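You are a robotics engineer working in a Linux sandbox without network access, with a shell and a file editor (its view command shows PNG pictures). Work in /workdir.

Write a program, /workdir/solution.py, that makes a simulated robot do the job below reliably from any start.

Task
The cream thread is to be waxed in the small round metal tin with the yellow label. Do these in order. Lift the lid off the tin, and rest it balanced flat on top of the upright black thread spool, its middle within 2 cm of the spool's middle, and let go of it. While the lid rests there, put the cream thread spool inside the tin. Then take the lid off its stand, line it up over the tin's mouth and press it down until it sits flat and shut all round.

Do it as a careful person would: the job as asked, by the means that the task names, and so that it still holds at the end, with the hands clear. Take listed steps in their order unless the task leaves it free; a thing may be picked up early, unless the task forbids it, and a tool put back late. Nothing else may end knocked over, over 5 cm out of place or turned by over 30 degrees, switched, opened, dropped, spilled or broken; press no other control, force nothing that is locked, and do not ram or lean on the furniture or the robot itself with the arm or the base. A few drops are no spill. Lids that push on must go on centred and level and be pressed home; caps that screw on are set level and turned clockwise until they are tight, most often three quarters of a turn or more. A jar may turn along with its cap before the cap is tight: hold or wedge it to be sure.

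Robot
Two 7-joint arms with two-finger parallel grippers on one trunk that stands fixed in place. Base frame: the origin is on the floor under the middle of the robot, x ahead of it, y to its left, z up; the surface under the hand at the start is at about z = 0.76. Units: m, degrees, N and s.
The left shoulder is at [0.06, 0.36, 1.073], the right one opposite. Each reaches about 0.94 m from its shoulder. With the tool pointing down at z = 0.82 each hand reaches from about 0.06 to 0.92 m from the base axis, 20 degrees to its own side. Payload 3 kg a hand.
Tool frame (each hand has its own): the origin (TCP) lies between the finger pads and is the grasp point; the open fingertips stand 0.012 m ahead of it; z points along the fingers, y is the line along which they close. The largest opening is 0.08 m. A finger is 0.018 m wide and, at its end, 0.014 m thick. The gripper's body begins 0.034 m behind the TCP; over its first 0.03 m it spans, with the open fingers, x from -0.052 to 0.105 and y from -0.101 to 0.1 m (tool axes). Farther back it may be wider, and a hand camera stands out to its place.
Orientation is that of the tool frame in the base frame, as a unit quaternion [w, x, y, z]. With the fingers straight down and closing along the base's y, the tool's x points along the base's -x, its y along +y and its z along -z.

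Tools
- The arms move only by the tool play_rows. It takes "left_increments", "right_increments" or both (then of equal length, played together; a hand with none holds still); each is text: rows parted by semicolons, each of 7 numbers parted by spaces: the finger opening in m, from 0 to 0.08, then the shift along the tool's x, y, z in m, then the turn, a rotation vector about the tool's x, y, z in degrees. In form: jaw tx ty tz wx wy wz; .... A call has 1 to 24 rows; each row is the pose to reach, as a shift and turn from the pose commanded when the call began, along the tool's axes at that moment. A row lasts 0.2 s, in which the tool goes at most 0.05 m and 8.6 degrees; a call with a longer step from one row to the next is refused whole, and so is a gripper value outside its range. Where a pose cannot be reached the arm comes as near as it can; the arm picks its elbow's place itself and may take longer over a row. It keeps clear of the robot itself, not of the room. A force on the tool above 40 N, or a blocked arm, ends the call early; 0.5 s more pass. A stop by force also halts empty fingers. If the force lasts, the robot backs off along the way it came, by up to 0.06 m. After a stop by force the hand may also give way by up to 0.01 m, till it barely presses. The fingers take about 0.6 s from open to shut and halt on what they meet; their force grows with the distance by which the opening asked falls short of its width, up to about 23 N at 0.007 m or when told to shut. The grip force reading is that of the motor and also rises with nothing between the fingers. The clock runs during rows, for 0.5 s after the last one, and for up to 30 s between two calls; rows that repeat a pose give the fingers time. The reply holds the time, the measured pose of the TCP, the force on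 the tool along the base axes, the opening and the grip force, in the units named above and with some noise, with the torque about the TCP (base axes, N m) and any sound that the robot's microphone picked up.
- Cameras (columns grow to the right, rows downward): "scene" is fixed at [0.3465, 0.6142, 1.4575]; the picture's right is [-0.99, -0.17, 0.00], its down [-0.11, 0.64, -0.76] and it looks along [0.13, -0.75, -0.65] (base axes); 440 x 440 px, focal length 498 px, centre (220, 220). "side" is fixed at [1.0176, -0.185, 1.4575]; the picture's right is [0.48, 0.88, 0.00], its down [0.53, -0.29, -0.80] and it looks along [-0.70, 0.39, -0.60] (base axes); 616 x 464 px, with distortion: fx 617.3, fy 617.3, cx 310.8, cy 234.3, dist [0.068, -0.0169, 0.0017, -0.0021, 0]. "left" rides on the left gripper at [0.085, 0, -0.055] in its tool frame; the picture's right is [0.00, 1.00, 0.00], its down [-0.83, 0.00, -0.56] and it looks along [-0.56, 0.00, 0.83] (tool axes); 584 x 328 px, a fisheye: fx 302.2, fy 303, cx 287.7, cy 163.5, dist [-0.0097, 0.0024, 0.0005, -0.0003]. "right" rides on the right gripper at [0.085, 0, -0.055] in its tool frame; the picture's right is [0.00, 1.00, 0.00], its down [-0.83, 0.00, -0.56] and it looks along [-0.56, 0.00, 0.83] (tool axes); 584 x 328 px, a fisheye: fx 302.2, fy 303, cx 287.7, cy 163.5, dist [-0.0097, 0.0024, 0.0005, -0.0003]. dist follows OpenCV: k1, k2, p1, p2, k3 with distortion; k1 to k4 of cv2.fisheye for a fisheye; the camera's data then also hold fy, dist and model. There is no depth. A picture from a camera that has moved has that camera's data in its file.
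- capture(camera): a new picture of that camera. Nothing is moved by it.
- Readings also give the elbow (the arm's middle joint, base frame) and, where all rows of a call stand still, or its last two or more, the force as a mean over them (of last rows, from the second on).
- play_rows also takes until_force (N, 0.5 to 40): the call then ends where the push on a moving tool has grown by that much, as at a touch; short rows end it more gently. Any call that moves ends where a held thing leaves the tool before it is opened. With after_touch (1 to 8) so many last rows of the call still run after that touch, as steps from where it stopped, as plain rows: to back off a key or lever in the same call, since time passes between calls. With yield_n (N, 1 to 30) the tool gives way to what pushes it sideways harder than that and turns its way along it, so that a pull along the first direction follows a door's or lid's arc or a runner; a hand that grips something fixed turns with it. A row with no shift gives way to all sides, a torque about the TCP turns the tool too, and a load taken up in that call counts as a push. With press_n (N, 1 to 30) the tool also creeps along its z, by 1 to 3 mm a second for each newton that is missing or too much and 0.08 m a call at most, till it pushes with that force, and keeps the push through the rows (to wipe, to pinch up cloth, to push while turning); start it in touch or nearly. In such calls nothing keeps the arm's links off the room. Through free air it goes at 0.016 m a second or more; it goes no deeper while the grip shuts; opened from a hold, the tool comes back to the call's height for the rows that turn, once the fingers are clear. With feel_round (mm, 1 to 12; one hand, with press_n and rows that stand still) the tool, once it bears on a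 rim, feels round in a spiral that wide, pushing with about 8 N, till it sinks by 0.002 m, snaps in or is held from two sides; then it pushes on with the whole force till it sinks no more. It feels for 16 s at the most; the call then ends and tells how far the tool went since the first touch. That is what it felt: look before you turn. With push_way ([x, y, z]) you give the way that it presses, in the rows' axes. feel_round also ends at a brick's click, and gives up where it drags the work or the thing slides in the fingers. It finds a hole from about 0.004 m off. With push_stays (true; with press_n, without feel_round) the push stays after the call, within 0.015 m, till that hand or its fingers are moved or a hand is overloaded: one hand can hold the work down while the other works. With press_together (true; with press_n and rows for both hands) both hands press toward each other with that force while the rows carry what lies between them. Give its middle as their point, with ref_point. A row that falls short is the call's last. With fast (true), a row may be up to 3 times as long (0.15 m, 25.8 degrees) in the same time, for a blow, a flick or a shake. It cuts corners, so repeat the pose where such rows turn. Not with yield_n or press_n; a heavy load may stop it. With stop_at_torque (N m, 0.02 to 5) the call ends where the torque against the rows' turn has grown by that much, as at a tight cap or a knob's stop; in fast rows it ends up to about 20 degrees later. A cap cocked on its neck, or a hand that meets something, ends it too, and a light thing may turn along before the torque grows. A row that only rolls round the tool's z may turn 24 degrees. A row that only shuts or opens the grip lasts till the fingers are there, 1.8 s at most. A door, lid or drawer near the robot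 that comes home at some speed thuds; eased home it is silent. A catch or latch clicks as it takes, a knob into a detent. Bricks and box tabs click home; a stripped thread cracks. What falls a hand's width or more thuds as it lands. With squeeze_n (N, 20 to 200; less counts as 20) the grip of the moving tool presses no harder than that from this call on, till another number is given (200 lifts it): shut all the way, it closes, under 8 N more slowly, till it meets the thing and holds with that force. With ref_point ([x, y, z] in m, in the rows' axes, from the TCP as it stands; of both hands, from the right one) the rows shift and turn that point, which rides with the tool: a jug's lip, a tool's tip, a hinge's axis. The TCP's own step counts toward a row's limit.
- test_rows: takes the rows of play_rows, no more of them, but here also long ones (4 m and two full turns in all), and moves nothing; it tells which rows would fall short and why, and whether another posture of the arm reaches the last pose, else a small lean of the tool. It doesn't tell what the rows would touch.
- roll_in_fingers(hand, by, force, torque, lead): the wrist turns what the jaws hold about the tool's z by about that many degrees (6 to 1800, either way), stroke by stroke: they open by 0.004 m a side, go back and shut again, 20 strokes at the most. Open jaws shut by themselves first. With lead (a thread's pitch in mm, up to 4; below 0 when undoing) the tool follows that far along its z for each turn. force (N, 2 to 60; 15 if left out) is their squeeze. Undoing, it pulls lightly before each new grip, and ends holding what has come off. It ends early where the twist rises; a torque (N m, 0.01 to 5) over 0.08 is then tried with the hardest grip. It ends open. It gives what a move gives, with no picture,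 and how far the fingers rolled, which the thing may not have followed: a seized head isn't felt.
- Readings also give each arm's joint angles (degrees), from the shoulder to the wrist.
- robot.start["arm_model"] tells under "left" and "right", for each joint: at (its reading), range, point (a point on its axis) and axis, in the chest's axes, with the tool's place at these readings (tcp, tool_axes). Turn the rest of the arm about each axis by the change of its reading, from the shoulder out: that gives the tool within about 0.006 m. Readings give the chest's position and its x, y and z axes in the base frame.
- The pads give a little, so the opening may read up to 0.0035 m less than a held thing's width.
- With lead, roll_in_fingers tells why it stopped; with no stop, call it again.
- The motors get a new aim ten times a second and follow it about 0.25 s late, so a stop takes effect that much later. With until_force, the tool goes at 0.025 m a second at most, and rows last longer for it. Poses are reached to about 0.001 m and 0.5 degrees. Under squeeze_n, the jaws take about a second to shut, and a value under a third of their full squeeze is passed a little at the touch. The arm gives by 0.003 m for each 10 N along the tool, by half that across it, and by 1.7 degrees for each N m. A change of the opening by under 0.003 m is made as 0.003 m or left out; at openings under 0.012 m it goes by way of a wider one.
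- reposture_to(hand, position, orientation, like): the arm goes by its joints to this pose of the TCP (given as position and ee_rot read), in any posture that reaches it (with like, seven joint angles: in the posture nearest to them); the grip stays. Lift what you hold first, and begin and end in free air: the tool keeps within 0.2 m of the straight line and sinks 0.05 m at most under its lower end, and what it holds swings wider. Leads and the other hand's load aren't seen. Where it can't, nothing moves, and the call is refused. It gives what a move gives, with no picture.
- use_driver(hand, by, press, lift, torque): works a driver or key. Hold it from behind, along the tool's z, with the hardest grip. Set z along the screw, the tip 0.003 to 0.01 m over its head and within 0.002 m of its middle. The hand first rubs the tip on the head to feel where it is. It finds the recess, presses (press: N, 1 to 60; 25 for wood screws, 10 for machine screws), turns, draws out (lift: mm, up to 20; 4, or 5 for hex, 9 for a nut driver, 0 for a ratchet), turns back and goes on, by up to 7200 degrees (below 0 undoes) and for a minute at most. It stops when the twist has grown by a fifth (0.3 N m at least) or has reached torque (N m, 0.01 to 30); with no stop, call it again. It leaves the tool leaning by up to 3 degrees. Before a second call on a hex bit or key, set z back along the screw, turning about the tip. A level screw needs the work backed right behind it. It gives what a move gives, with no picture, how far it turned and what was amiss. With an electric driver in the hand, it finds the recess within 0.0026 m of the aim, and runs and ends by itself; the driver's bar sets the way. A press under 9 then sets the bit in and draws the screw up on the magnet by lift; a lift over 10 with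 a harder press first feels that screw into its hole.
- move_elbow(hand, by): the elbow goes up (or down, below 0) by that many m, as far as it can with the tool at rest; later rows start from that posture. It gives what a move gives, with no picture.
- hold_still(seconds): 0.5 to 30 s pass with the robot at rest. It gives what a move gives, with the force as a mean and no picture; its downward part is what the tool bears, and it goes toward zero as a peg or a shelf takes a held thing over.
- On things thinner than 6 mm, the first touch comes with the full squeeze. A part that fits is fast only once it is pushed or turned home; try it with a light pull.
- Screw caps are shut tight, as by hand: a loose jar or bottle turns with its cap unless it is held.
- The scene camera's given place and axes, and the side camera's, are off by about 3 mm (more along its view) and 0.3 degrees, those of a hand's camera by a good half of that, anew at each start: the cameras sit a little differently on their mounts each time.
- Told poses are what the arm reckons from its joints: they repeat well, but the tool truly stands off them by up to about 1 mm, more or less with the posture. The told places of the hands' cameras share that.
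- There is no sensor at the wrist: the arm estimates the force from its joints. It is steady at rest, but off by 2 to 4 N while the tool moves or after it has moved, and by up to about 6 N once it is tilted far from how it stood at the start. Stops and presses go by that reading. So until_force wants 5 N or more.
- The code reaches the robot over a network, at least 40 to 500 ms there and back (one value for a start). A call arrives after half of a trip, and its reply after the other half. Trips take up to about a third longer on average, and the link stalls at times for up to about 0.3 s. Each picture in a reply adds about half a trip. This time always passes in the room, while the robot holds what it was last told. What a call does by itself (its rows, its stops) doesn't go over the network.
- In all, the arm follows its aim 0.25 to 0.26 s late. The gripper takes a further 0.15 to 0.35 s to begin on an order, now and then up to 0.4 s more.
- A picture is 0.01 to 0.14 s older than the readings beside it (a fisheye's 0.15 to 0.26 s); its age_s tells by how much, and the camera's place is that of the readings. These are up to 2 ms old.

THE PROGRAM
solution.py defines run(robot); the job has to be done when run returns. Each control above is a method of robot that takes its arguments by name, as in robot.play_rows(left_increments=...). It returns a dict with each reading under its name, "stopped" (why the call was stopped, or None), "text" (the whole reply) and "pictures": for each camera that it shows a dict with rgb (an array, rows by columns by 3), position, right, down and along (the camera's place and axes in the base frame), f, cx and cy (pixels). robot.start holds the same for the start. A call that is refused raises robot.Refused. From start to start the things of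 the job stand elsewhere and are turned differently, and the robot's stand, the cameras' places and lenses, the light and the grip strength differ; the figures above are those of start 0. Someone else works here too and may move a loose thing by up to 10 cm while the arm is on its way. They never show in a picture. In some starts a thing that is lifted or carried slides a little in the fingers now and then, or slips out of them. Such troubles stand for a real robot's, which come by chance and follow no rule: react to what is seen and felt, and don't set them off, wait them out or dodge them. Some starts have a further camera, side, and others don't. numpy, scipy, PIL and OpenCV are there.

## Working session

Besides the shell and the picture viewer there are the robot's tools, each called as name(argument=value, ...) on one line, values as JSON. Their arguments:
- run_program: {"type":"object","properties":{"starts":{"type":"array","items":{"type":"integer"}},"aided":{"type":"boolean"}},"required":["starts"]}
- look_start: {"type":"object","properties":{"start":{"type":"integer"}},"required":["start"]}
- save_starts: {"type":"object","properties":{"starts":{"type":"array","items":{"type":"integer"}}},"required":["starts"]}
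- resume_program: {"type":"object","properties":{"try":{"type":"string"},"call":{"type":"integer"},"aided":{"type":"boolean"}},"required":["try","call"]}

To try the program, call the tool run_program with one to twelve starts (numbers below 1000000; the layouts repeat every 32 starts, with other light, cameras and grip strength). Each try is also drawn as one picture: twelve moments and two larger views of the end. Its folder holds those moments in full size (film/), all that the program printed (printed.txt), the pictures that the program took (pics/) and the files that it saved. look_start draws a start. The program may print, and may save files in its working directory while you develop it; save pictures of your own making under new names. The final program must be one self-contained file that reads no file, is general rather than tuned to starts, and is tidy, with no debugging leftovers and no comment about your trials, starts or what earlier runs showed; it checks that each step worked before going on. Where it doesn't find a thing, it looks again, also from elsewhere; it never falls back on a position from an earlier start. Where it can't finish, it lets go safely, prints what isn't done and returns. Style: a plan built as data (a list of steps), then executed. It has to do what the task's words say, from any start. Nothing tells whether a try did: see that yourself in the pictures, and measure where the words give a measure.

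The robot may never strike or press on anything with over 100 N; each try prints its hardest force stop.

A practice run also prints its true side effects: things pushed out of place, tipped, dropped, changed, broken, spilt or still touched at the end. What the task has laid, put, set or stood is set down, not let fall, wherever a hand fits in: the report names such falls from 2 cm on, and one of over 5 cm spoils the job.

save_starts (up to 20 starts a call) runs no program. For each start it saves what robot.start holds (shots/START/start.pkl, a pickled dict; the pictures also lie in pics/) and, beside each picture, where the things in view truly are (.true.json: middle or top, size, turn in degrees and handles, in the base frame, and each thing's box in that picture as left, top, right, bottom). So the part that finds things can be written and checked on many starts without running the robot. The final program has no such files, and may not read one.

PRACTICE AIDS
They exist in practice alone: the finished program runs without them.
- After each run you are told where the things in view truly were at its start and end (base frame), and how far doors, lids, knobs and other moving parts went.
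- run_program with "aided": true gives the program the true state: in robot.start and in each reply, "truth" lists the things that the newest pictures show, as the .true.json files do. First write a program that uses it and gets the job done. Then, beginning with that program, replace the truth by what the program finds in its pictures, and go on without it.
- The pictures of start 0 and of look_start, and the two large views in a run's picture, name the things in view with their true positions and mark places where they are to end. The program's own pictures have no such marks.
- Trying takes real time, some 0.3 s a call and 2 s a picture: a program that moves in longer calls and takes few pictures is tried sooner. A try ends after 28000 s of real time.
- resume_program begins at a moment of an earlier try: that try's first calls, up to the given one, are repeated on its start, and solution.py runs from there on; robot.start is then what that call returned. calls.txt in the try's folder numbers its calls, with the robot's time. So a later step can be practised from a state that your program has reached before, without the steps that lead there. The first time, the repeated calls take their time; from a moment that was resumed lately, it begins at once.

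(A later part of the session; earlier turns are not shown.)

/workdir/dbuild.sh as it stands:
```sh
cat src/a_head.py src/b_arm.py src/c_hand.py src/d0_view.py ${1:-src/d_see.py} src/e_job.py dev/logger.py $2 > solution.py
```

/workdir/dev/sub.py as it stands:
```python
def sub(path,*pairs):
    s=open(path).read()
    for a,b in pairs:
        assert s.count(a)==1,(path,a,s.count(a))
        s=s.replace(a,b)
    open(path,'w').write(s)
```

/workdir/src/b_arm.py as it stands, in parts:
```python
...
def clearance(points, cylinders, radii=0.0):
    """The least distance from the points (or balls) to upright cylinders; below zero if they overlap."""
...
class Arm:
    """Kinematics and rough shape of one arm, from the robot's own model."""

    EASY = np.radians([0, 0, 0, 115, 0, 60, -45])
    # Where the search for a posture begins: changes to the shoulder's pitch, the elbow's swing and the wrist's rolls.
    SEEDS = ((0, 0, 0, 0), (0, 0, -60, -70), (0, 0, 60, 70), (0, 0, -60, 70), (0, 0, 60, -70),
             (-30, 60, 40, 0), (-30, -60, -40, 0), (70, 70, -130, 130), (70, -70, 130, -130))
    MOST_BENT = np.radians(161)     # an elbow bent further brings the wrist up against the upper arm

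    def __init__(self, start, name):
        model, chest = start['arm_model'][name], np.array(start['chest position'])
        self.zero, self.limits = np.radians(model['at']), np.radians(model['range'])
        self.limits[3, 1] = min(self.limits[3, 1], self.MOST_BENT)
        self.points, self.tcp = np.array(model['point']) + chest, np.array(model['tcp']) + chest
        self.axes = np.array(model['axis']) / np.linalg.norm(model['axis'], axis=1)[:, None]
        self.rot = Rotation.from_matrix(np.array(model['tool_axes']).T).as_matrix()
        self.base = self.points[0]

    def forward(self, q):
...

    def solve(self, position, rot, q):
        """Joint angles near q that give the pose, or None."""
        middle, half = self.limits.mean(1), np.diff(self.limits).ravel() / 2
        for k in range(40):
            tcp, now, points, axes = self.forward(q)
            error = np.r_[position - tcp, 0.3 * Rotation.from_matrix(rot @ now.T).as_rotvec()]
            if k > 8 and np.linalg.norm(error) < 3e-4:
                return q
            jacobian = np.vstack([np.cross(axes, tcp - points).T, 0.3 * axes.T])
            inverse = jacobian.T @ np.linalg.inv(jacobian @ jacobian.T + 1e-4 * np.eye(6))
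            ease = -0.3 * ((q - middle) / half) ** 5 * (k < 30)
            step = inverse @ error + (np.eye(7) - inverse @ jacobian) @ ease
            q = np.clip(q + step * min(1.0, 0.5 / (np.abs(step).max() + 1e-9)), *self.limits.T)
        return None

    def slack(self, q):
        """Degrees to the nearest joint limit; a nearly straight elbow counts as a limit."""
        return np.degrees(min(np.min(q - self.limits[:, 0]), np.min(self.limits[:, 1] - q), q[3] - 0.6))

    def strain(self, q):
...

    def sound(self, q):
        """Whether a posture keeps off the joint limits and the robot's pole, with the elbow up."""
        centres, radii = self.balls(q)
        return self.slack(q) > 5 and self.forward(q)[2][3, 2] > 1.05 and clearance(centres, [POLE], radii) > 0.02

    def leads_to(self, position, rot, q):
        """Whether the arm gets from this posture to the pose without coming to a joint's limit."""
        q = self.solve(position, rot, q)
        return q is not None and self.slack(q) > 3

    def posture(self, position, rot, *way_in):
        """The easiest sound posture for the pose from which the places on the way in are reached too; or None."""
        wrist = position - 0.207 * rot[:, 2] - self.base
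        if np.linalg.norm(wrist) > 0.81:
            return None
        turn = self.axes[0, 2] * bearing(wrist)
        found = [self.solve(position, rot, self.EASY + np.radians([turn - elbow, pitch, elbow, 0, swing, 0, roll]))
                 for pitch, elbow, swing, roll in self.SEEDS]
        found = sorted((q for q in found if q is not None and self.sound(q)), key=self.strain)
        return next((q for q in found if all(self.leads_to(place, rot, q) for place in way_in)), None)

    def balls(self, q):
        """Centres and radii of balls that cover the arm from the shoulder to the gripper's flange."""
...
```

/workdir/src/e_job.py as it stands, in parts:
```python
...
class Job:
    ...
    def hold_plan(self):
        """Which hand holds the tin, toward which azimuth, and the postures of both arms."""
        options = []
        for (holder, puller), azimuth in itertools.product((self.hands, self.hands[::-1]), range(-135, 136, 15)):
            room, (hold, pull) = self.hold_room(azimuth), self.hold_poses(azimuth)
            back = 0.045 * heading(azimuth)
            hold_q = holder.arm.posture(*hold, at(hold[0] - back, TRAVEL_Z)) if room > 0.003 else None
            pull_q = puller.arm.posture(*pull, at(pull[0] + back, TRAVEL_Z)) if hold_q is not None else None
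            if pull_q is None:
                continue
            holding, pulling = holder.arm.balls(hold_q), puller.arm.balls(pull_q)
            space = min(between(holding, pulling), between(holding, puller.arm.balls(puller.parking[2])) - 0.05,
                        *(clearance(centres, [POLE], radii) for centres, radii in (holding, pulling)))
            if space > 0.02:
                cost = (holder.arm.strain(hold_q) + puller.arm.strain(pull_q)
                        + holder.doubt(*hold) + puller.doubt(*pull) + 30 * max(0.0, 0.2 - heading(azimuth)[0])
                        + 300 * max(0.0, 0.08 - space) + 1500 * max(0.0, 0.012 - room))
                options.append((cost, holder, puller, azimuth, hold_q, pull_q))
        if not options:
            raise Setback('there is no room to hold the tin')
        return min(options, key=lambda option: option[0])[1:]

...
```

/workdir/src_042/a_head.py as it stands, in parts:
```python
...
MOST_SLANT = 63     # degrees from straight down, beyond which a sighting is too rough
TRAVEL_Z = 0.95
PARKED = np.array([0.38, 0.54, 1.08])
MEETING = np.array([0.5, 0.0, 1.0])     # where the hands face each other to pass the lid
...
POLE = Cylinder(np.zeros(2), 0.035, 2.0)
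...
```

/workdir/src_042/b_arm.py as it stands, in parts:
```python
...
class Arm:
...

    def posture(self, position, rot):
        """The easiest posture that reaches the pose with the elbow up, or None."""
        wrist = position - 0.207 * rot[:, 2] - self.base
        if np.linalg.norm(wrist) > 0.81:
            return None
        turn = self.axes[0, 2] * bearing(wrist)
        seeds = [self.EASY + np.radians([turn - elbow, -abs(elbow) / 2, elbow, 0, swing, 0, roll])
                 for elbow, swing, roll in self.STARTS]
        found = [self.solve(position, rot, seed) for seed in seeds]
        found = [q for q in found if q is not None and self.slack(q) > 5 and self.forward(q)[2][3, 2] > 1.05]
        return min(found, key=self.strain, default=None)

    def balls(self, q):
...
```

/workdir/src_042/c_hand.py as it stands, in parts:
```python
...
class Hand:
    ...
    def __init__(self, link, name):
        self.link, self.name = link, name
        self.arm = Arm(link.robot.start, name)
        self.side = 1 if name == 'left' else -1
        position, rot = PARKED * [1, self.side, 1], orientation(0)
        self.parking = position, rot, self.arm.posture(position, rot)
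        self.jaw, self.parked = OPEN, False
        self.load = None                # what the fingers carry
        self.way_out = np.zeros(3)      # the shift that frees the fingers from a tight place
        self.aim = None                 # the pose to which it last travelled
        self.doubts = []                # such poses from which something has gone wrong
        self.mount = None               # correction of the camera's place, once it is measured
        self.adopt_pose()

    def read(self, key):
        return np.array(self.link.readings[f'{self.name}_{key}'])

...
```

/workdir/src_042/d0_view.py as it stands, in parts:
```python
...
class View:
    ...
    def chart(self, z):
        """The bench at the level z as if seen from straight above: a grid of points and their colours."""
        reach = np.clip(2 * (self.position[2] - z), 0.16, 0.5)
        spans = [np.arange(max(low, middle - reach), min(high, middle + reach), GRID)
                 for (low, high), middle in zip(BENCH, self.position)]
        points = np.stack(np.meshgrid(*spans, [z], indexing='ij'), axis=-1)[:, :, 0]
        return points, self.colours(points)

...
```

```bash
cd /workdir; python - <<'E'
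exec(open('dev/sub.py').read())
sub('src/b_arm.py',
("""    MOST_BENT = np.radians(161)     # an elbow bent further brings the wrist up against the upper arm
""",""),
("""        self.limits[3, 1] = min(self.limits[3, 1], self.MOST_BENT)
""",""),
('''    def solve(self, position, rot, q):
        """Joint angles near q that give the pose, or None."""
        middle, half = self.limits.mean(1), np.diff(self.limits).ravel() / 2
        for k in range(40):
''','''    def ranges(self, q):
        """The joints' limits. The elbow stops short of the upper arm, and folds further with the hand swung aside."""
        low, high = self.limits.T.copy()
        high[3] = min(high[3], np.radians(161 + 8 * np.sin(q[4]) ** 2))
        return low, high

    def solve(self, position, rot, q):
        """Joint angles near q that give the pose, or None."""
        for k in range(40):
            low, high = self.ranges(q)
'''),
("ease = -0.3 * ((q - middle) / half) ** 5 * (k < 30)","ease = -0.3 * ((2 * q - low - high) / (high - low)) ** 5 * (k < 30)"),
("*self.limits.T)","low, high)"),
("""        return np.degrees(min(np.min(q - self.limits[:, 0]), np.min(self.limits[:, 1] - q), q[3] - 0.6))
""","""        low, high = self.ranges(q)
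        return np.degrees(min(np.min(q - low), np.min(high - q), q[3] - 0.6))
"""))
E
sed -i '/MOST_BENT/d' dev/plantest.py; awk 'length>120' src/*.py; python /tmp/hp.py; python dev/plantest.py | tail -32 > /tmp/plan_after.txt; cut -c1-170 /tmp/plan_after.txt
```

```text
layout 20 [ 0.242 -0.089]
  81 r 135 [ 27.  16.   2. 154.  68.  66.  11.] [ -19.   68.   78.  151. -135.   68.  103.] [0.101 0.412 0.222 0.036]
  81 r 120 [-80. -35. 113. 160.  98.  94.   9.] [ -21.   60.   74.  149. -139.   48.   96.] [0.075 0.326 0.047 0.078]
layout 27 [ 0.245 -0.121]
  82 r 120 [-84. -36. 112. 161.  93.  96.   5.] [ -15.   59.   73.  143. -136.   47.   97.] [0.062 0.328 0.057 0.073]
  90 r 135 [ 21.  15.   2. 155.  64.  67.  10.] [ -14.   69.   77.  145. -134.   68.  103.] [0.099 0.439 0.231 0.036]
layout 21 [ 0.264 -0.135]
  55 r 120 [ 17.  13.   1. 160.  74.  65.   8.] [ -13.   59.   71.  139. -135.   45.   95.] [0.111 0.472 0.237 0.09 ]
  71 r 135 [ 18.  16.   1. 153.  60.  68.  11.] [ -13.   68.   76.  142. -133.   65.  101.] [0.098 0.459 0.236 0.055]
layout 26 [ 0.275 -0.171]
  45 l -15 [  37.   41.   46.  128. -115.   79.  -33.] [  26.    3.    1.  155.   31.   59. -163.] [0.066 0.031 0.033 0.224]
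  54 r 120 [ 10.  13.   1. 159.  67.  66.   8.] [ -11.   68.   72.  134. -134.   49.   87.] [0.111 0.488 0.24  0.102]
  64 r 135 [ 11.  16.   1. 153.  53.  69.  10.] [  -7.   68.   75.  135. -131.   64.  100.] [0.096 0.486 0.24  0.074]
layout 2 [ 0.277 -0.112]
  37 l 0 [  33.   42.   50.  131. -104.   89.  -26.] [  35.   10.    2.  146.   27.   63. -163.] [0.028 0.04  0.031 0.201]
  48 l -90 [  4.  34.  49. 139. 142.  34. -12.] [ -62.   52.   60.  160. -131.    3.   30.] [0.111 0.234 0.129 0.24 ]
  54 r 120 [ 19.  14.   2. 157.  76.  64.  10.] [ -18.   59.   72.  142. -137.   43.   93.] [0.111 0.458 0.234 0.106]
  57 l -45 [  72.   21.   -0.  143. -148.   49.   -9.] [  30.    1.    3.  159.   60.   49. -154.] [0.095 0.126 0.027 0.214]
layout 10 [ 0.309 -0.057]
  26 r -30 [ 55.  22.  18. 143. -73.  74. -15.] [  14.   41.   43.  109.   -8.   78. -147.] [0.079 0.14  0.034 0.224]
  40 l -30 [  72.   19.   -2.  148. -135.   52.  -10.] [  37.   11.    0.  144.   48.   55. -152.] [0.095 0.146 0.034 0.2  ]
  44 r 90 [ 121.  -82. -129.  144. -151.   -1. -148.] [  51.   13.    8.  142.  121.   22. -149.] [0.111 0.431 0.24  0.112]
  44 l -75 [ 50.  18.   3. 150. 155.  51.   5.] [   1.    5.   41.  157.   93.   34. -150.] [0.095 0.262 0.108 0.203]
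layout 13 [ 0.315 -0.095]
  29 l 15 [ 79.  31.  -1. 125. -75.  67. -27.] [  -1.   21.   39.  135.    4.   67. -157.] [0.049 0.047 0.021 0.238]
  33 l 0 [ 78.  27.  -1. 132. -92.  60. -24.] [  36.   14.   -1.  138.   25.   66. -163.] [0.062 0.065 0.031 0.201]
  33 r -30 [  8.  38.  61. 148. -89.  96. -10.] [  17.   47.   44.  100.  -10.   82. -144.] [0.054 0.176 0.027 0.22 ]
  38 l -90 [ 38.  23.  13. 141. 134.  47.  10.] [ -55.   51.   59.  153. -124.   -0.   28.] [0.111 0.268 0.14  0.24 ]
layout 17 [ 0.359 -0.148]
  20 l -30 [  27.   35.   39.  132. -138.   60.  -32.] [  23.   11.   -1.  144.   38.   60. -158.] [0.089 0.122 0.072 0.23 ]
  32 l -15 [  75.   30.   -5.  126. -110.   50.  -24.] [  25.   14.   -1.  139.   28.   65. -162.] [0.078 0.073 0.063 0.227]
  35 r -30 [ 60.  16.   0. 154. -85.  64. -12.] [  47.   49.    9.   79.   10.   91. -158.] [0.037 0.233 0.072 0.153]
  37 r 105 [  8.  17.   2. 152.  80.  64.  13.] [  64.   26.   -1.  121.  133.   12. -142.] [0.091 0.488 0.24  0.087]
layout 24 [ 0.373 -0.181]
  18 l -30 [  29.   39.   37.  125. -137.   58.  -35.] [  19.   11.   -2.  143.   34.   62. -159.] [0.085 0.11  0.095 0.236]
  20 l -15 [  74.   34.   -5.  119. -108.   48.  -28.] [  21.   14.   -1.  139.   25.   66. -164.] [0.074 0.063 0.059 0.234]
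  22 l 0 [ 76.  37.  -3. 114. -89.  57. -33.] [  21.   16.    2.  136.   16.   69. -168.] [0.063 0.046 0.045 0.232]
  32 r 90 [  1.  14.   4. 157.  90.  62.  10.] [  56.   29.    6.  118.  104.   17. -128.] [0.109 0.49  0.24  0.121]
0 [0.462 0.019] l[(0,0)]4/132 hold r 0 135 103 r[(0,0),(0,0)]6/127 l[(-90,0),(0,0)]11/131 r[(0,0),(0,0)]6/127 1.6s
1 [ 0.38  -0.211] l[(0,0)]6/103 hold l -30 119 143 l[(0,0),(0,0)]15/147 l[(10,0),(0,0)]7/112 l[(0,0),(0,0)]15/145 1.7s
2 [ 0.277 -0.112] l[(0,0)]6/134 hold l 0 131 146 l[(0,0),(0,0)]16/149 l[(0,0),(0,0)]7/133 l[(0,0),(0,0)]10/143 5.1s
3 [ 0.373 -0.031] l[(0,0)]6/137 hold r -15 143 108 l[(0,0),(0,0)]7/140 l[(0,0),(0,0)]6/137 l[(0,0),(0,0)]7/138 1.9s
4 [0.44 0.01] l[(0,0)]4/134 hold r 0 137 106 l[(0,0),(0,0)]4/134 l[(0,0),(0,0)]6/134 l[(0,0),(0,0)]5/134 2.3s
5 [ 0.419 -0.105] l[(0,0)]5/119 hold l -15 131 125 l[(0,0),(0,0)]18/149 l[(-40,0),(0,0)]8/119 l[(0,0),(0,0)]14/142 1.9s
6 [0.412 0.071] r[(0,0)]5/126 hold r 0 130 119 r[(0,0),(0,0)]7/126 r[(0,0),(0,0)]14/146 r[(0,0),(0,0)]7/126 2.5s
7 [ 0.437 -0.074] l[(0,0)]5/122 hold l -75 132 141 r[(0,0),(0,0)]11/138 l[(0,0),(0,0)]7/122 r[(0,0),(0,0)]11/143 2.2s
8 [ 0.36  -0.011] l[(0,0)]11/142 hold r -15 140 113 r[(0,0),(0,0)]14/145 l[(0,0),(0,0)]11/142 r[(0,0),(0,0)]14/145 2.1s
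9 [0.428 0.003] l[(0,0)]5/135 hold r -15 133 102 r[(0,0),(0,0)]6/134 l[(0,0),(0,0)]6/135 r[(0,0),(0,0)]6/134 2.2s
10 [ 0.309 -0.057] l[(0,0)]10/140 hold r -30 143 109 r[(0,0),(0,0)]20/151 l[(0,0),(0,0)]10/140 l[(0,0),(0,0)]22/156 2.2s
11 [ 0.367 -0.051] l[(0,0)]5/135 hold l -30 144 137 l[(0,0),(0,0)]19/151 l[(-40,0),(0,0)]8/135 l[(0,0),(0,0)]11/145 2.0s
12 [0.292 0.008] r[(0,0)]19/150 hold l 30 136 120 r[(0,0),(0,0)]19/149 r[(0,0),(0,0)]19/150 r[(0,0),(0,0)]19/150 2.0s
13 [ 0.315 -0.095] l[(0,0)]6/133 hold l 15 125 135 r[(0,0),(0,0)]22/156 l[(0,0),(0,0)]6/133 l[(0,0),(0,0)]18/151 2.5s
14 [ 0.438 -0.073] l[(0,0)]5/122 hold l -75 132 141 r[(0,0),(0,0)]13/138 l[(0,0),(0,0)]6/122 r[(0,0),(0,0)]10/142 2.1s
15 [ 0.659 -0.178] r[(0,0)]3/110 hold r 75 114 69 l[(0,14),(0,14)]6/87 r[(0,14),(0,14)]5/119 l[(0,14),(0,14)]6/87 6.8s
16 [ 0.553 -0.175] r[(0,0)]3/132 hold r 75 134 98 r[(0,0),(0,0)]6/132 r[(10,0),(0,0)]4/132 r[(0,0),(0,0)]6/132 1.6s
17 [ 0.359 -0.148] l[(0,0)]6/119 hold l -30 132 144 r[(0,0),(0,0)]22/157 l[(0,0),(0,0)]6/119 l[(0,0),(0,0)]25/159 2.7s
18 [ 0.421 -0.071] l[(0,0)]5/125 hold r 75 150 132 l[(0,0),(0,0)]19/151 l[(-30,0),(0,0)]15/137 l[(0,0),(0,0)]12/144 1.7s
19 [ 0.704 -0.08 ] r[(0,0)]4/90 hold r 75 101 73 l[(0,14),(0,14)]17/75 r[(-60,0),(0,0)]26/89 l[(0,14),(0,14)]17/75 2.0s
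20 [ 0.242 -0.089] l[(0,0)]9/138 hold r 135 154 151 l[(0,0),(-80,0)]33/159 l[(0,0),(0,0)]10/140 l[(0,0),(0,0)]24/158 5.7s
21 [ 0.264 -0.135] l[(0,0)]6/130 hold r 120 160 139 l[(0,0),(90,0)]36/155 l[(0,0),(0,0)]7/130 l[(0,0),(0,0)]19/152 6.0s
22 [ 0.363 -0.041] l[(0,0)]6/137 hold l 15 132 120 r[(0,0),(0,0)]11/144 l[(0,0),(0,0)]6/137 r[(0,0),(0,0)]17/149 2.3s
23 [0.373 0.014] r[(0,0)]9/140 hold r -15 136 115 r[(0,0),(0,0)]9/140 r[(0,0),(0,0)]9/140 r[(0,0),(0,0)]9/140 2.1s
24 [ 0.373 -0.181] l[(0,0)]6/111 hold l -30 125 143 l[(0,0),(0,0)]13/145 l[(0,0),(0,0)]6/110 l[(0,0),(0,0)]11/140 2.2s
25 [ 0.365 -0.24 ] l[(0,0)]6/98 hold l -30 115 147 l[(0,0),(0,0)]16/148 l[(40,0),(0,0)]10/118 l[(0,0),(0,0)]10/142 4.3s
26 [ 0.275 -0.171] l[(0,0)]6/123 hold l -15 128 155 l[(0,0),(90,0)]35/154 l[(0,0),(0,0)]6/122 l[(0,0),(0,0)]15/149 7.3s
27 [ 0.245 -0.121] l[(0,0)]6/134 hold r 120 161 143 l[(0,0),(0,0)]19/152 l[(0,0),(0,0)]6/134 l[(0,0),(0,0)]12/146 5.1s
28 [0.41 0.  ] r[(0,0)]6/137 hold r -15 135 105 r[(0,0),(0,0)]6/137 r[(-10,0),(0,0)]7/138 r[(0,0),(0,0)]6/137 2.0s
29 [0.301 0.006] r[(0,0)]18/149 hold l 30 135 119 r[(0,0),(0,0)]18/149 r[(0,0),(0,0)]14/148 r[(0,0),(0,0)]18/149 2.4s
30 [ 0.309 -0.062] l[(0,0)]9/139 hold r -30 144 108 r[(0,0),(0,0)]20/151 l[(0,0),(0,0)]10/140 l[(0,0),(0,0)]15/149 2.4s
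31 [0.409 0.068] r[(0,0)]5/127 hold r 0 131 120 r[(0,0),(0,0)]7/127 r[(30,0),(0,0)]13/143 r[(0,0),(0,0)]7/127 2.0s
```

```bash
cd /workdir; cp src_042/b_arm.py src/b_arm.py; python - <<'E'
exec(open('dev/sub.py').read())
sub('src/b_arm.py',
("""    MOST_BENT = np.radians(161)     # an elbow bent further brings the wrist up against the upper arm

    def __init__(self, start, name):
""","""
    def __init__(self, start, name, most_bent):
"""),
("self.MOST_BENT)","np.radians(most_bent))"),
('''    def posture(self, position, rot):
        """The easiest posture that reaches the pose with the elbow up, or None."""
''','''    def sound(self, q):
        """Whether a posture keeps off the joint limits and the robot's pole, with the elbow up."""
        centres, radii = self.balls(q)
        return self.slack(q) > 5 and self.forward(q)[2][3, 2] > 1.05 and clearance(centres, [POLE], radii) > 0

    def leads_to(self, position, rot, q):
        """Whether the arm gets from this posture to the pose without coming to a joint's limit."""
        q = self.solve(position, rot, q)
        return q is not None and self.slack(q) > 3

    def posture(self, position, rot, *way_in):
        """The easiest sound posture for the pose from which the places on the way in are reached too; or None."""
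'''),
("""        found = [q for q in found if q is not None and self.slack(q) > 5 and self.forward(q)[2][3, 2] > 1.05]
        return min(found, key=self.strain, default=None)
""","""        found = sorted((q for q in found if q is not None and self.sound(q)), key=self.strain)
        return next((q for q in found if all(self.leads_to(place, rot, q) for place in way_in)), None)
"""))
sub('src/c_hand.py',
("""        self.arm = Arm(link.robot.start, name)
""","""        self.arm, self.folded_arm = (Arm(link.robot.start, name, most_bent) for most_bent in MOST_BENT)
"""))
sub('src/a_head.py',
("""TRAVEL_Z = 0.95
""","""MOST_BENT = (161, 171)      # degrees of the elbow before the wrist nears the upper arm: hand pointing down, and aside
TRAVEL_Z = 0.95
"""))
sub('src/e_job.py',("hold_q = holder.arm.posture(*hold, at","hold_q = holder.folded_arm.posture(*hold, at"))
E
sed -i 's/holder.arm.posture/holder.folded_arm.posture/' /tmp/hp.py; awk 'length>120' src/*.py; python /tmp/hp.py; python dev/plantest.py | tail -32 > /tmp/plan_after.txt;  diff <(sed 's/ [0-9.]*s$//' /tmp/plan_before.txt) <(sed 's/ [0-9.]*s$//' /tmp/plan_after.txt) | cut -c1-200
```

```text
layout 20 [ 0.242 -0.089]
  95 r 135 [ 27.  16.   2. 154.  68.  66.  11.] [  82.   14.  -15.  140. -135.   18. -203.] [0.072 0.41  0.222 0.036]
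layout 27 [ 0.245 -0.121]
  83 r 120 [ 21.  12.   0. 162.  79.  64.   7.] [ -14.   59.   73.  143. -136.   47.   97.] [0.111 0.427 0.232 0.073]
  102 r 135 [ 21.  15.   2. 155.  64.  67.  10.] [ -10.   58.   75.  144. -130.   60.  109.] [0.092 0.426 0.231 0.036]
layout 21 [ 0.264 -0.135]
  65 r 120 [ 17.  13.   1. 160.  74.  65.   8.] [ -13.   59.   71.  139. -135.   44.   95.] [0.111 0.438 0.237 0.09 ]
  82 r 135 [ 18.  16.   2. 153.  60.  68.  11.] [  -9.   58.   74.  141. -130.   58.  107.] [0.091 0.436 0.236 0.056]
layout 26 [ 0.275 -0.171]
  61 r 120 [ 10.  13.   1. 159.  67.  66.   8.] [  -6.   58.   68.  132. -132.   42.   95.] [0.111 0.457 0.24  0.102]
  74 r 135 [ 11.  16.   1. 153.  53.  69.  10.] [  -3.   58.   71.  134. -128.   56.  106.] [0.089 0.454 0.24  0.074]
layout 2 [ 0.277 -0.112]
  65 r 120 [ 19.  14.   2. 157.  76.  64.  10.] [ -18.   59.   72.  142. -137.   43.   94.] [0.111 0.431 0.234 0.106]
  74 r 135 [ 20.  18.   2. 150.  62.  68.  12.] [ -15.   59.   75.  144. -132.   58.  106.] [0.094 0.429 0.232 0.068]
layout 10 [ 0.309 -0.057]
  33 r -30 [ 74.  21.   0. 143. -69.  68. -16.] [  14.   41.   43.  109.   -8.   78. -147.] [0.087 0.14  0.034 0.224]
  48 l -30 [  71.   19.   -2.  148. -135.   52.  -10.] [  37.   11.    0.  144.   49.   55. -152.] [0.095 0.146 0.034 0.2  ]
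  48 r 90 [ 121.  -82. -129.  144. -150.   -1. -149.] [  23.   16.   35.  140.  123.   16. -156.] [0.111 0.431 0.24  0.116]
  54 l -45 [  64.   17.    0.  150. -158.   51.   -5.] [  38.    8.   -1.  149.   61.   49. -150.] [0.094 0.182 0.058 0.2  ]
layout 13 [ 0.315 -0.095]
  29 l 15 [ 79.  31.  -1. 125. -75.  67. -27.] [  -1.   21.   39.  135.    4.   67. -157.] [0.049 0.047 0.021 0.238]
  34 l 0 [ 78.  27.  -1. 132. -92.  60. -24.] [  34.   14.    2.  138.   25.   66. -162.] [0.063 0.065 0.031 0.205]
  41 r -30 [ 45.  20.  25. 149. -78.  74. -12.] [  17.   47.   44.  100.  -10.   82. -144.] [0.078 0.176 0.027 0.22 ]
  46 l -30 [  62.   22.    8.  142. -133.   53.  -16.] [  30.    9.    2.  147.   45.   56. -155.] [0.097 0.12  0.027 0.214]
layout 17 [ 0.359 -0.148]
  23 l -30 [  70.   28.   -3.  129. -133.   45.  -17.] [  20.   11.    2.  144.   37.   60. -157.] [0.093 0.095 0.072 0.232]
  33 l -15 [  75.   30.   -5.  126. -110.   50.  -24.] [  22.   14.    2.  139.   27.   64. -161.] [0.079 0.073 0.063 0.23 ]
  36 r 75 [ 102.  -81. -131.  147. -152.   -2. -149.] [  -0.   44.   59.  131.   39.    0. -101.] [0.111 0.482 0.24  0.199]
  42 r 90 [  6.  14.   6. 158.  97.  60.   9.] [  56.   25.    5.  124.  109.   19. -134.] [0.107 0.459 0.24  0.125]
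layout 24 [ 0.373 -0.181]
  21 l -30 [  70.   32.   -4.  122. -131.   42.  -20.] [  15.   11.    2.  143.   34.   61. -159.] [0.087 0.081 0.077 0.238]
  22 l -15 [  74.   34.   -5.  119. -108.   48.  -28.] [  18.   14.    2.  139.   24.   66. -163.] [0.074 0.063 0.059 0.235]
  22 l 0 [ 76.  37.  -3. 114. -89.  57. -33.] [  21.   16.    2.  136.   16.   69. -168.] [0.063 0.046 0.045 0.232]
  40 r 90 [  1.  14.   4. 157.  90.  62.  10.] [  56.   29.    6.  118.  103.   17. -128.] [0.109 0.47  0.24  0.121]
2,3c2,3
< 1 [ 0.38  -0.211] l[(0,0)]6/103 hold l -15 113 139 l[(0,0),(0,0)]15/147 l[(10,0),(0,0)]7/112 l[(0,0),(0,0)]15/141
< 2 [ 0.277 -0.112] l[(0,0)]6/134 hold r 105 145 138 l[(0,0),(0,0)]17/149 l[(0,0),(0,0)]7/133 l[(0,0),(0,0)]16/149
---
> 1 [ 0.38  -0.211] l[(0,0)]6/103 hold l -15 113 139 l[(0,0),(0,0)]15/147 l[(10,0),(0,0)]7/112 l[(0,0),(0,0)]15/147
> 2 [ 0.277 -0.112] l[(0,0)]6/134 hold r 120 157 142 l[(0,0),(0,0)]17/149 l[(0,0),(0,0)]7/133 l[(0,0),(0,0)]16/149
13c13
< 12 [0.292 0.008] r[(0,0)]18/144 hold l 30 136 120 r[(0,0),(0,0)]18/144 r[(0,0),(0,0)]19/150 r[(0,0),(0,0)]19/150
---
> 12 [0.292 0.008] r[(0,0)]19/150 hold l 30 136 120 r[(0,0),(0,0)]19/150 r[(0,0),(0,0)]19/150 r[(0,0),(0,0)]19/150
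18c18
< 17 [ 0.359 -0.148] l[(0,0)]6/119 hold l -30 129 144 r[(-80,14),(0,14)]34/152 l[(0,0),(0,0)]6/119 l[(0,25),(-60,25)]29/152
---
> 17 [ 0.359 -0.148] l[(0,0)]6/119 hold l -30 129 144 r[(30,25),(60,25)]29/151 l[(0,0),(0,0)]6/119 l[(0,25),(-60,25)]29/152
21,22c21,22
< 20 [ 0.242 -0.089] l[(0,0)]10/135 hold r 105 151 145 l[(0,25),(80,25)]38/153 l[(0,0),(0,0)]10/140 l[(100,14),(10,14)]37/153
< 21 [ 0.264 -0.135] l[(0,0)]6/130 hold r 105 147 136 l[(0,14),(80,14)]36/151 l[(0,0),(0,0)]7/130 l[(0,0),(0,0)]26/152
---
> 20 [ 0.242 -0.089] l[(0,0)]10/141 hold r 135 154 140 l[(0,25),(90,25)]39/152 l[(0,0),(0,0)]10/140 l[(0,25),(-50,25)]28/152
> 21 [ 0.264 -0.135] l[(0,0)]6/130 hold r 120 160 139 l[(0,14),(80,14)]36/151 l[(0,0),(0,0)]7/130 l[(0,0),(0,0)]26/152
27,28c27,28
< 26 [ 0.275 -0.171] l[(0,0)]6/123 hold r 90 154 126 l[(0,14),(-80,14)]33/153 l[(0,0),(0,0)]6/122 l[(30,0),(0,0)]25/149
< 27 [ 0.245 -0.121] l[(0,0)]6/134 hold r 105 150 140 l[(0,0),(0,0)]20/152 l[(0,0),(0,0)]6/134 l[(0,0),(0,0)]19/152
---
> 26 [ 0.275 -0.171] l[(0,0)]6/123 hold r 120 159 132 l[(0,14),(-80,14)]33/153 l[(0,0),(0,0)]6/122 l[(30,0),(0,0)]25/149
> 27 [ 0.245 -0.121] l[(0,0)]6/134 hold r 120 162 143 l[(0,0),(0,0)]20/152 l[(0,0),(0,0)]6/134 l[(0,0),(0,0)]19/152
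30c30
< 29 [0.301 0.006] r[(0,0)]17/144 hold l 30 135 119 r[(0,0),(0,0)]17/144 l[(0,0),(0,0)]20/151 r[(0,0),(0,0)]18/149
---
> 29 [0.301 0.006] r[(0,0)]18/149 hold l 30 135 119 r[(0,0),(0,0)]18/149 l[(0,0),(0,0)]20/151 r[(0,0),(0,0)]18/149
```

```bash
cd /workdir; python - <<'E'
exec(open('dev/sub.py').read())
sub('src/e_job.py',("pull_q = puller.arm.posture(*pull, at","pull_q = puller.folded_arm.posture(*pull, at"))
E
sed -i 's/puller.arm.posture/puller.folded_arm.posture/' /tmp/hp.py; awk 'length>120' src/*.py; python /tmp/hp.py | head -24; python dev/plantest.py | tail -32 > /tmp/plan_after2.txt;  diff <(sed 's/ [0-9.]*s$//' /tmp/plan_after.txt) <(sed 's/ [0-9.]*s$//' /tmp/plan_after2.txt) | cut -c1-200; sh dbuild.sh
```

```text
layout 20 [ 0.242 -0.089]
  77 r 120 [ 26.  13.   2. 160.  84.  63.   8.] [ -21.   60.   74.  149. -139.   48.   96.] [0.111 0.412 0.223 0.078]
  91 r 135 [ 27.  16.   2. 154.  68.  66.  11.] [ -17.   59.   77.  150. -133.   62.  109.] [0.095 0.41  0.222 0.036]
layout 27 [ 0.245 -0.121]
  83 r 120 [ 21.  12.   0. 162.  79.  64.   7.] [ -15.   59.   73.  143. -136.   47.   96.] [0.111 0.427 0.232 0.073]
  101 r 135 [ 21.  15.   2. 155.  64.  67.  10.] [ -11.   59.   75.  144. -131.   61.  108.] [0.092 0.426 0.231 0.036]
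layout 21 [ 0.264 -0.135]
  65 r 120 [ 17.  13.   1. 160.  74.  65.   8.] [ -13.   59.   71.  139. -135.   45.   95.] [0.111 0.438 0.237 0.09 ]
  82 r 135 [ 18.  16.   2. 153.  60.  68.  11.] [ -10.   59.   74.  141. -130.   59.  107.] [0.092 0.436 0.236 0.056]
layout 26 [ 0.275 -0.171]
  61 r 120 [ 10.  13.   1. 159.  67.  66.   8.] [  -6.   58.   69.  132. -132.   42.   94.] [0.111 0.457 0.24  0.102]
  63 l -45 [  74.   26.   -1.  133. -143.   45.  -13.] [  20.   -2.    4.  164.   53.   51. -158.] [0.097 0.074 0.022 0.228]
  74 r 135 [ 11.  16.   1. 153.  53.  69.  10.] [  -3.   58.   71.  134. -128.   56.  106.] [0.09  0.454 0.24  0.074]
layout 2 [ 0.277 -0.112]
  63 l -45 [  72.   21.   -0.  143. -148.   49.   -9.] [  30.    1.    3.  159.   60.   49. -154.] [0.095 0.126 0.027 0.214]
  65 r 120 [ 19.  14.   2. 157.  76.  64.  10.] [ -18.   60.   72.  142. -137.   44.   93.] [0.111 0.431 0.234 0.106]
  74 r 135 [ 20.  18.   2. 150.  62.  68.  12.] [ -15.   60.   75.  144. -132.   58.  105.] [0.095 0.429 0.232 0.068]
layout 10 [ 0.309 -0.057]
  33 r -30 [ 74.  21.   0. 143. -69.  68. -16.] [  14.   41.   43.  109.   -8.   78. -147.] [0.087 0.14  0.034 0.224]
  49 l -30 [  71.   19.   -2.  148. -135.   52.  -10.] [  -3.   14.   39.  146.   40.   50. -146.] [0.093 0.146 0.034 0.236]
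  50 r 90 [ 121.  -82. -129.  144. -150.   -1. -149.] [  55.   13.    4.  142.  121.   23. -148.] [0.111 0.431 0.24  0.112]
  52 l -75 [ 50.  18.   3. 150. 155.  51.   5.] [   1.    5.   41.  157.   93.   34. -150.] [0.095 0.262 0.108 0.203]
layout 13 [ 0.315 -0.095]
  29 l 15 [ 79.  31.  -1. 125. -75.  67. -27.] [  -1.   21.   39.  135.    4.   67. -157.] [0.049 0.047 0.021 0.238]
3c3
< 2 [ 0.277 -0.112] l[(0,0)]6/134 hold r 120 157 142 l[(0,0),(0,0)]17/149 l[(0,0),(0,0)]7/133 l[(0,0),(0,0)]16/149
---
> 2 [ 0.277 -0.112] l[(0,0)]6/134 hold l -45 143 159 l[(0,0),(0,0)]17/149 l[(0,0),(0,0)]7/133 l[(0,0),(0,0)]16/149
21c21
< 20 [ 0.242 -0.089] l[(0,0)]10/141 hold r 135 154 140 l[(0,25),(90,25)]39/152 l[(0,0),(0,0)]10/140 l[(0,25),(-50,25)]28/152
---
> 20 [ 0.242 -0.089] l[(0,0)]10/141 hold r 120 160 149 l[(0,25),(90,25)]39/152 l[(0,0),(0,0)]10/140 l[(0,25),(-50,25)]28/152
```

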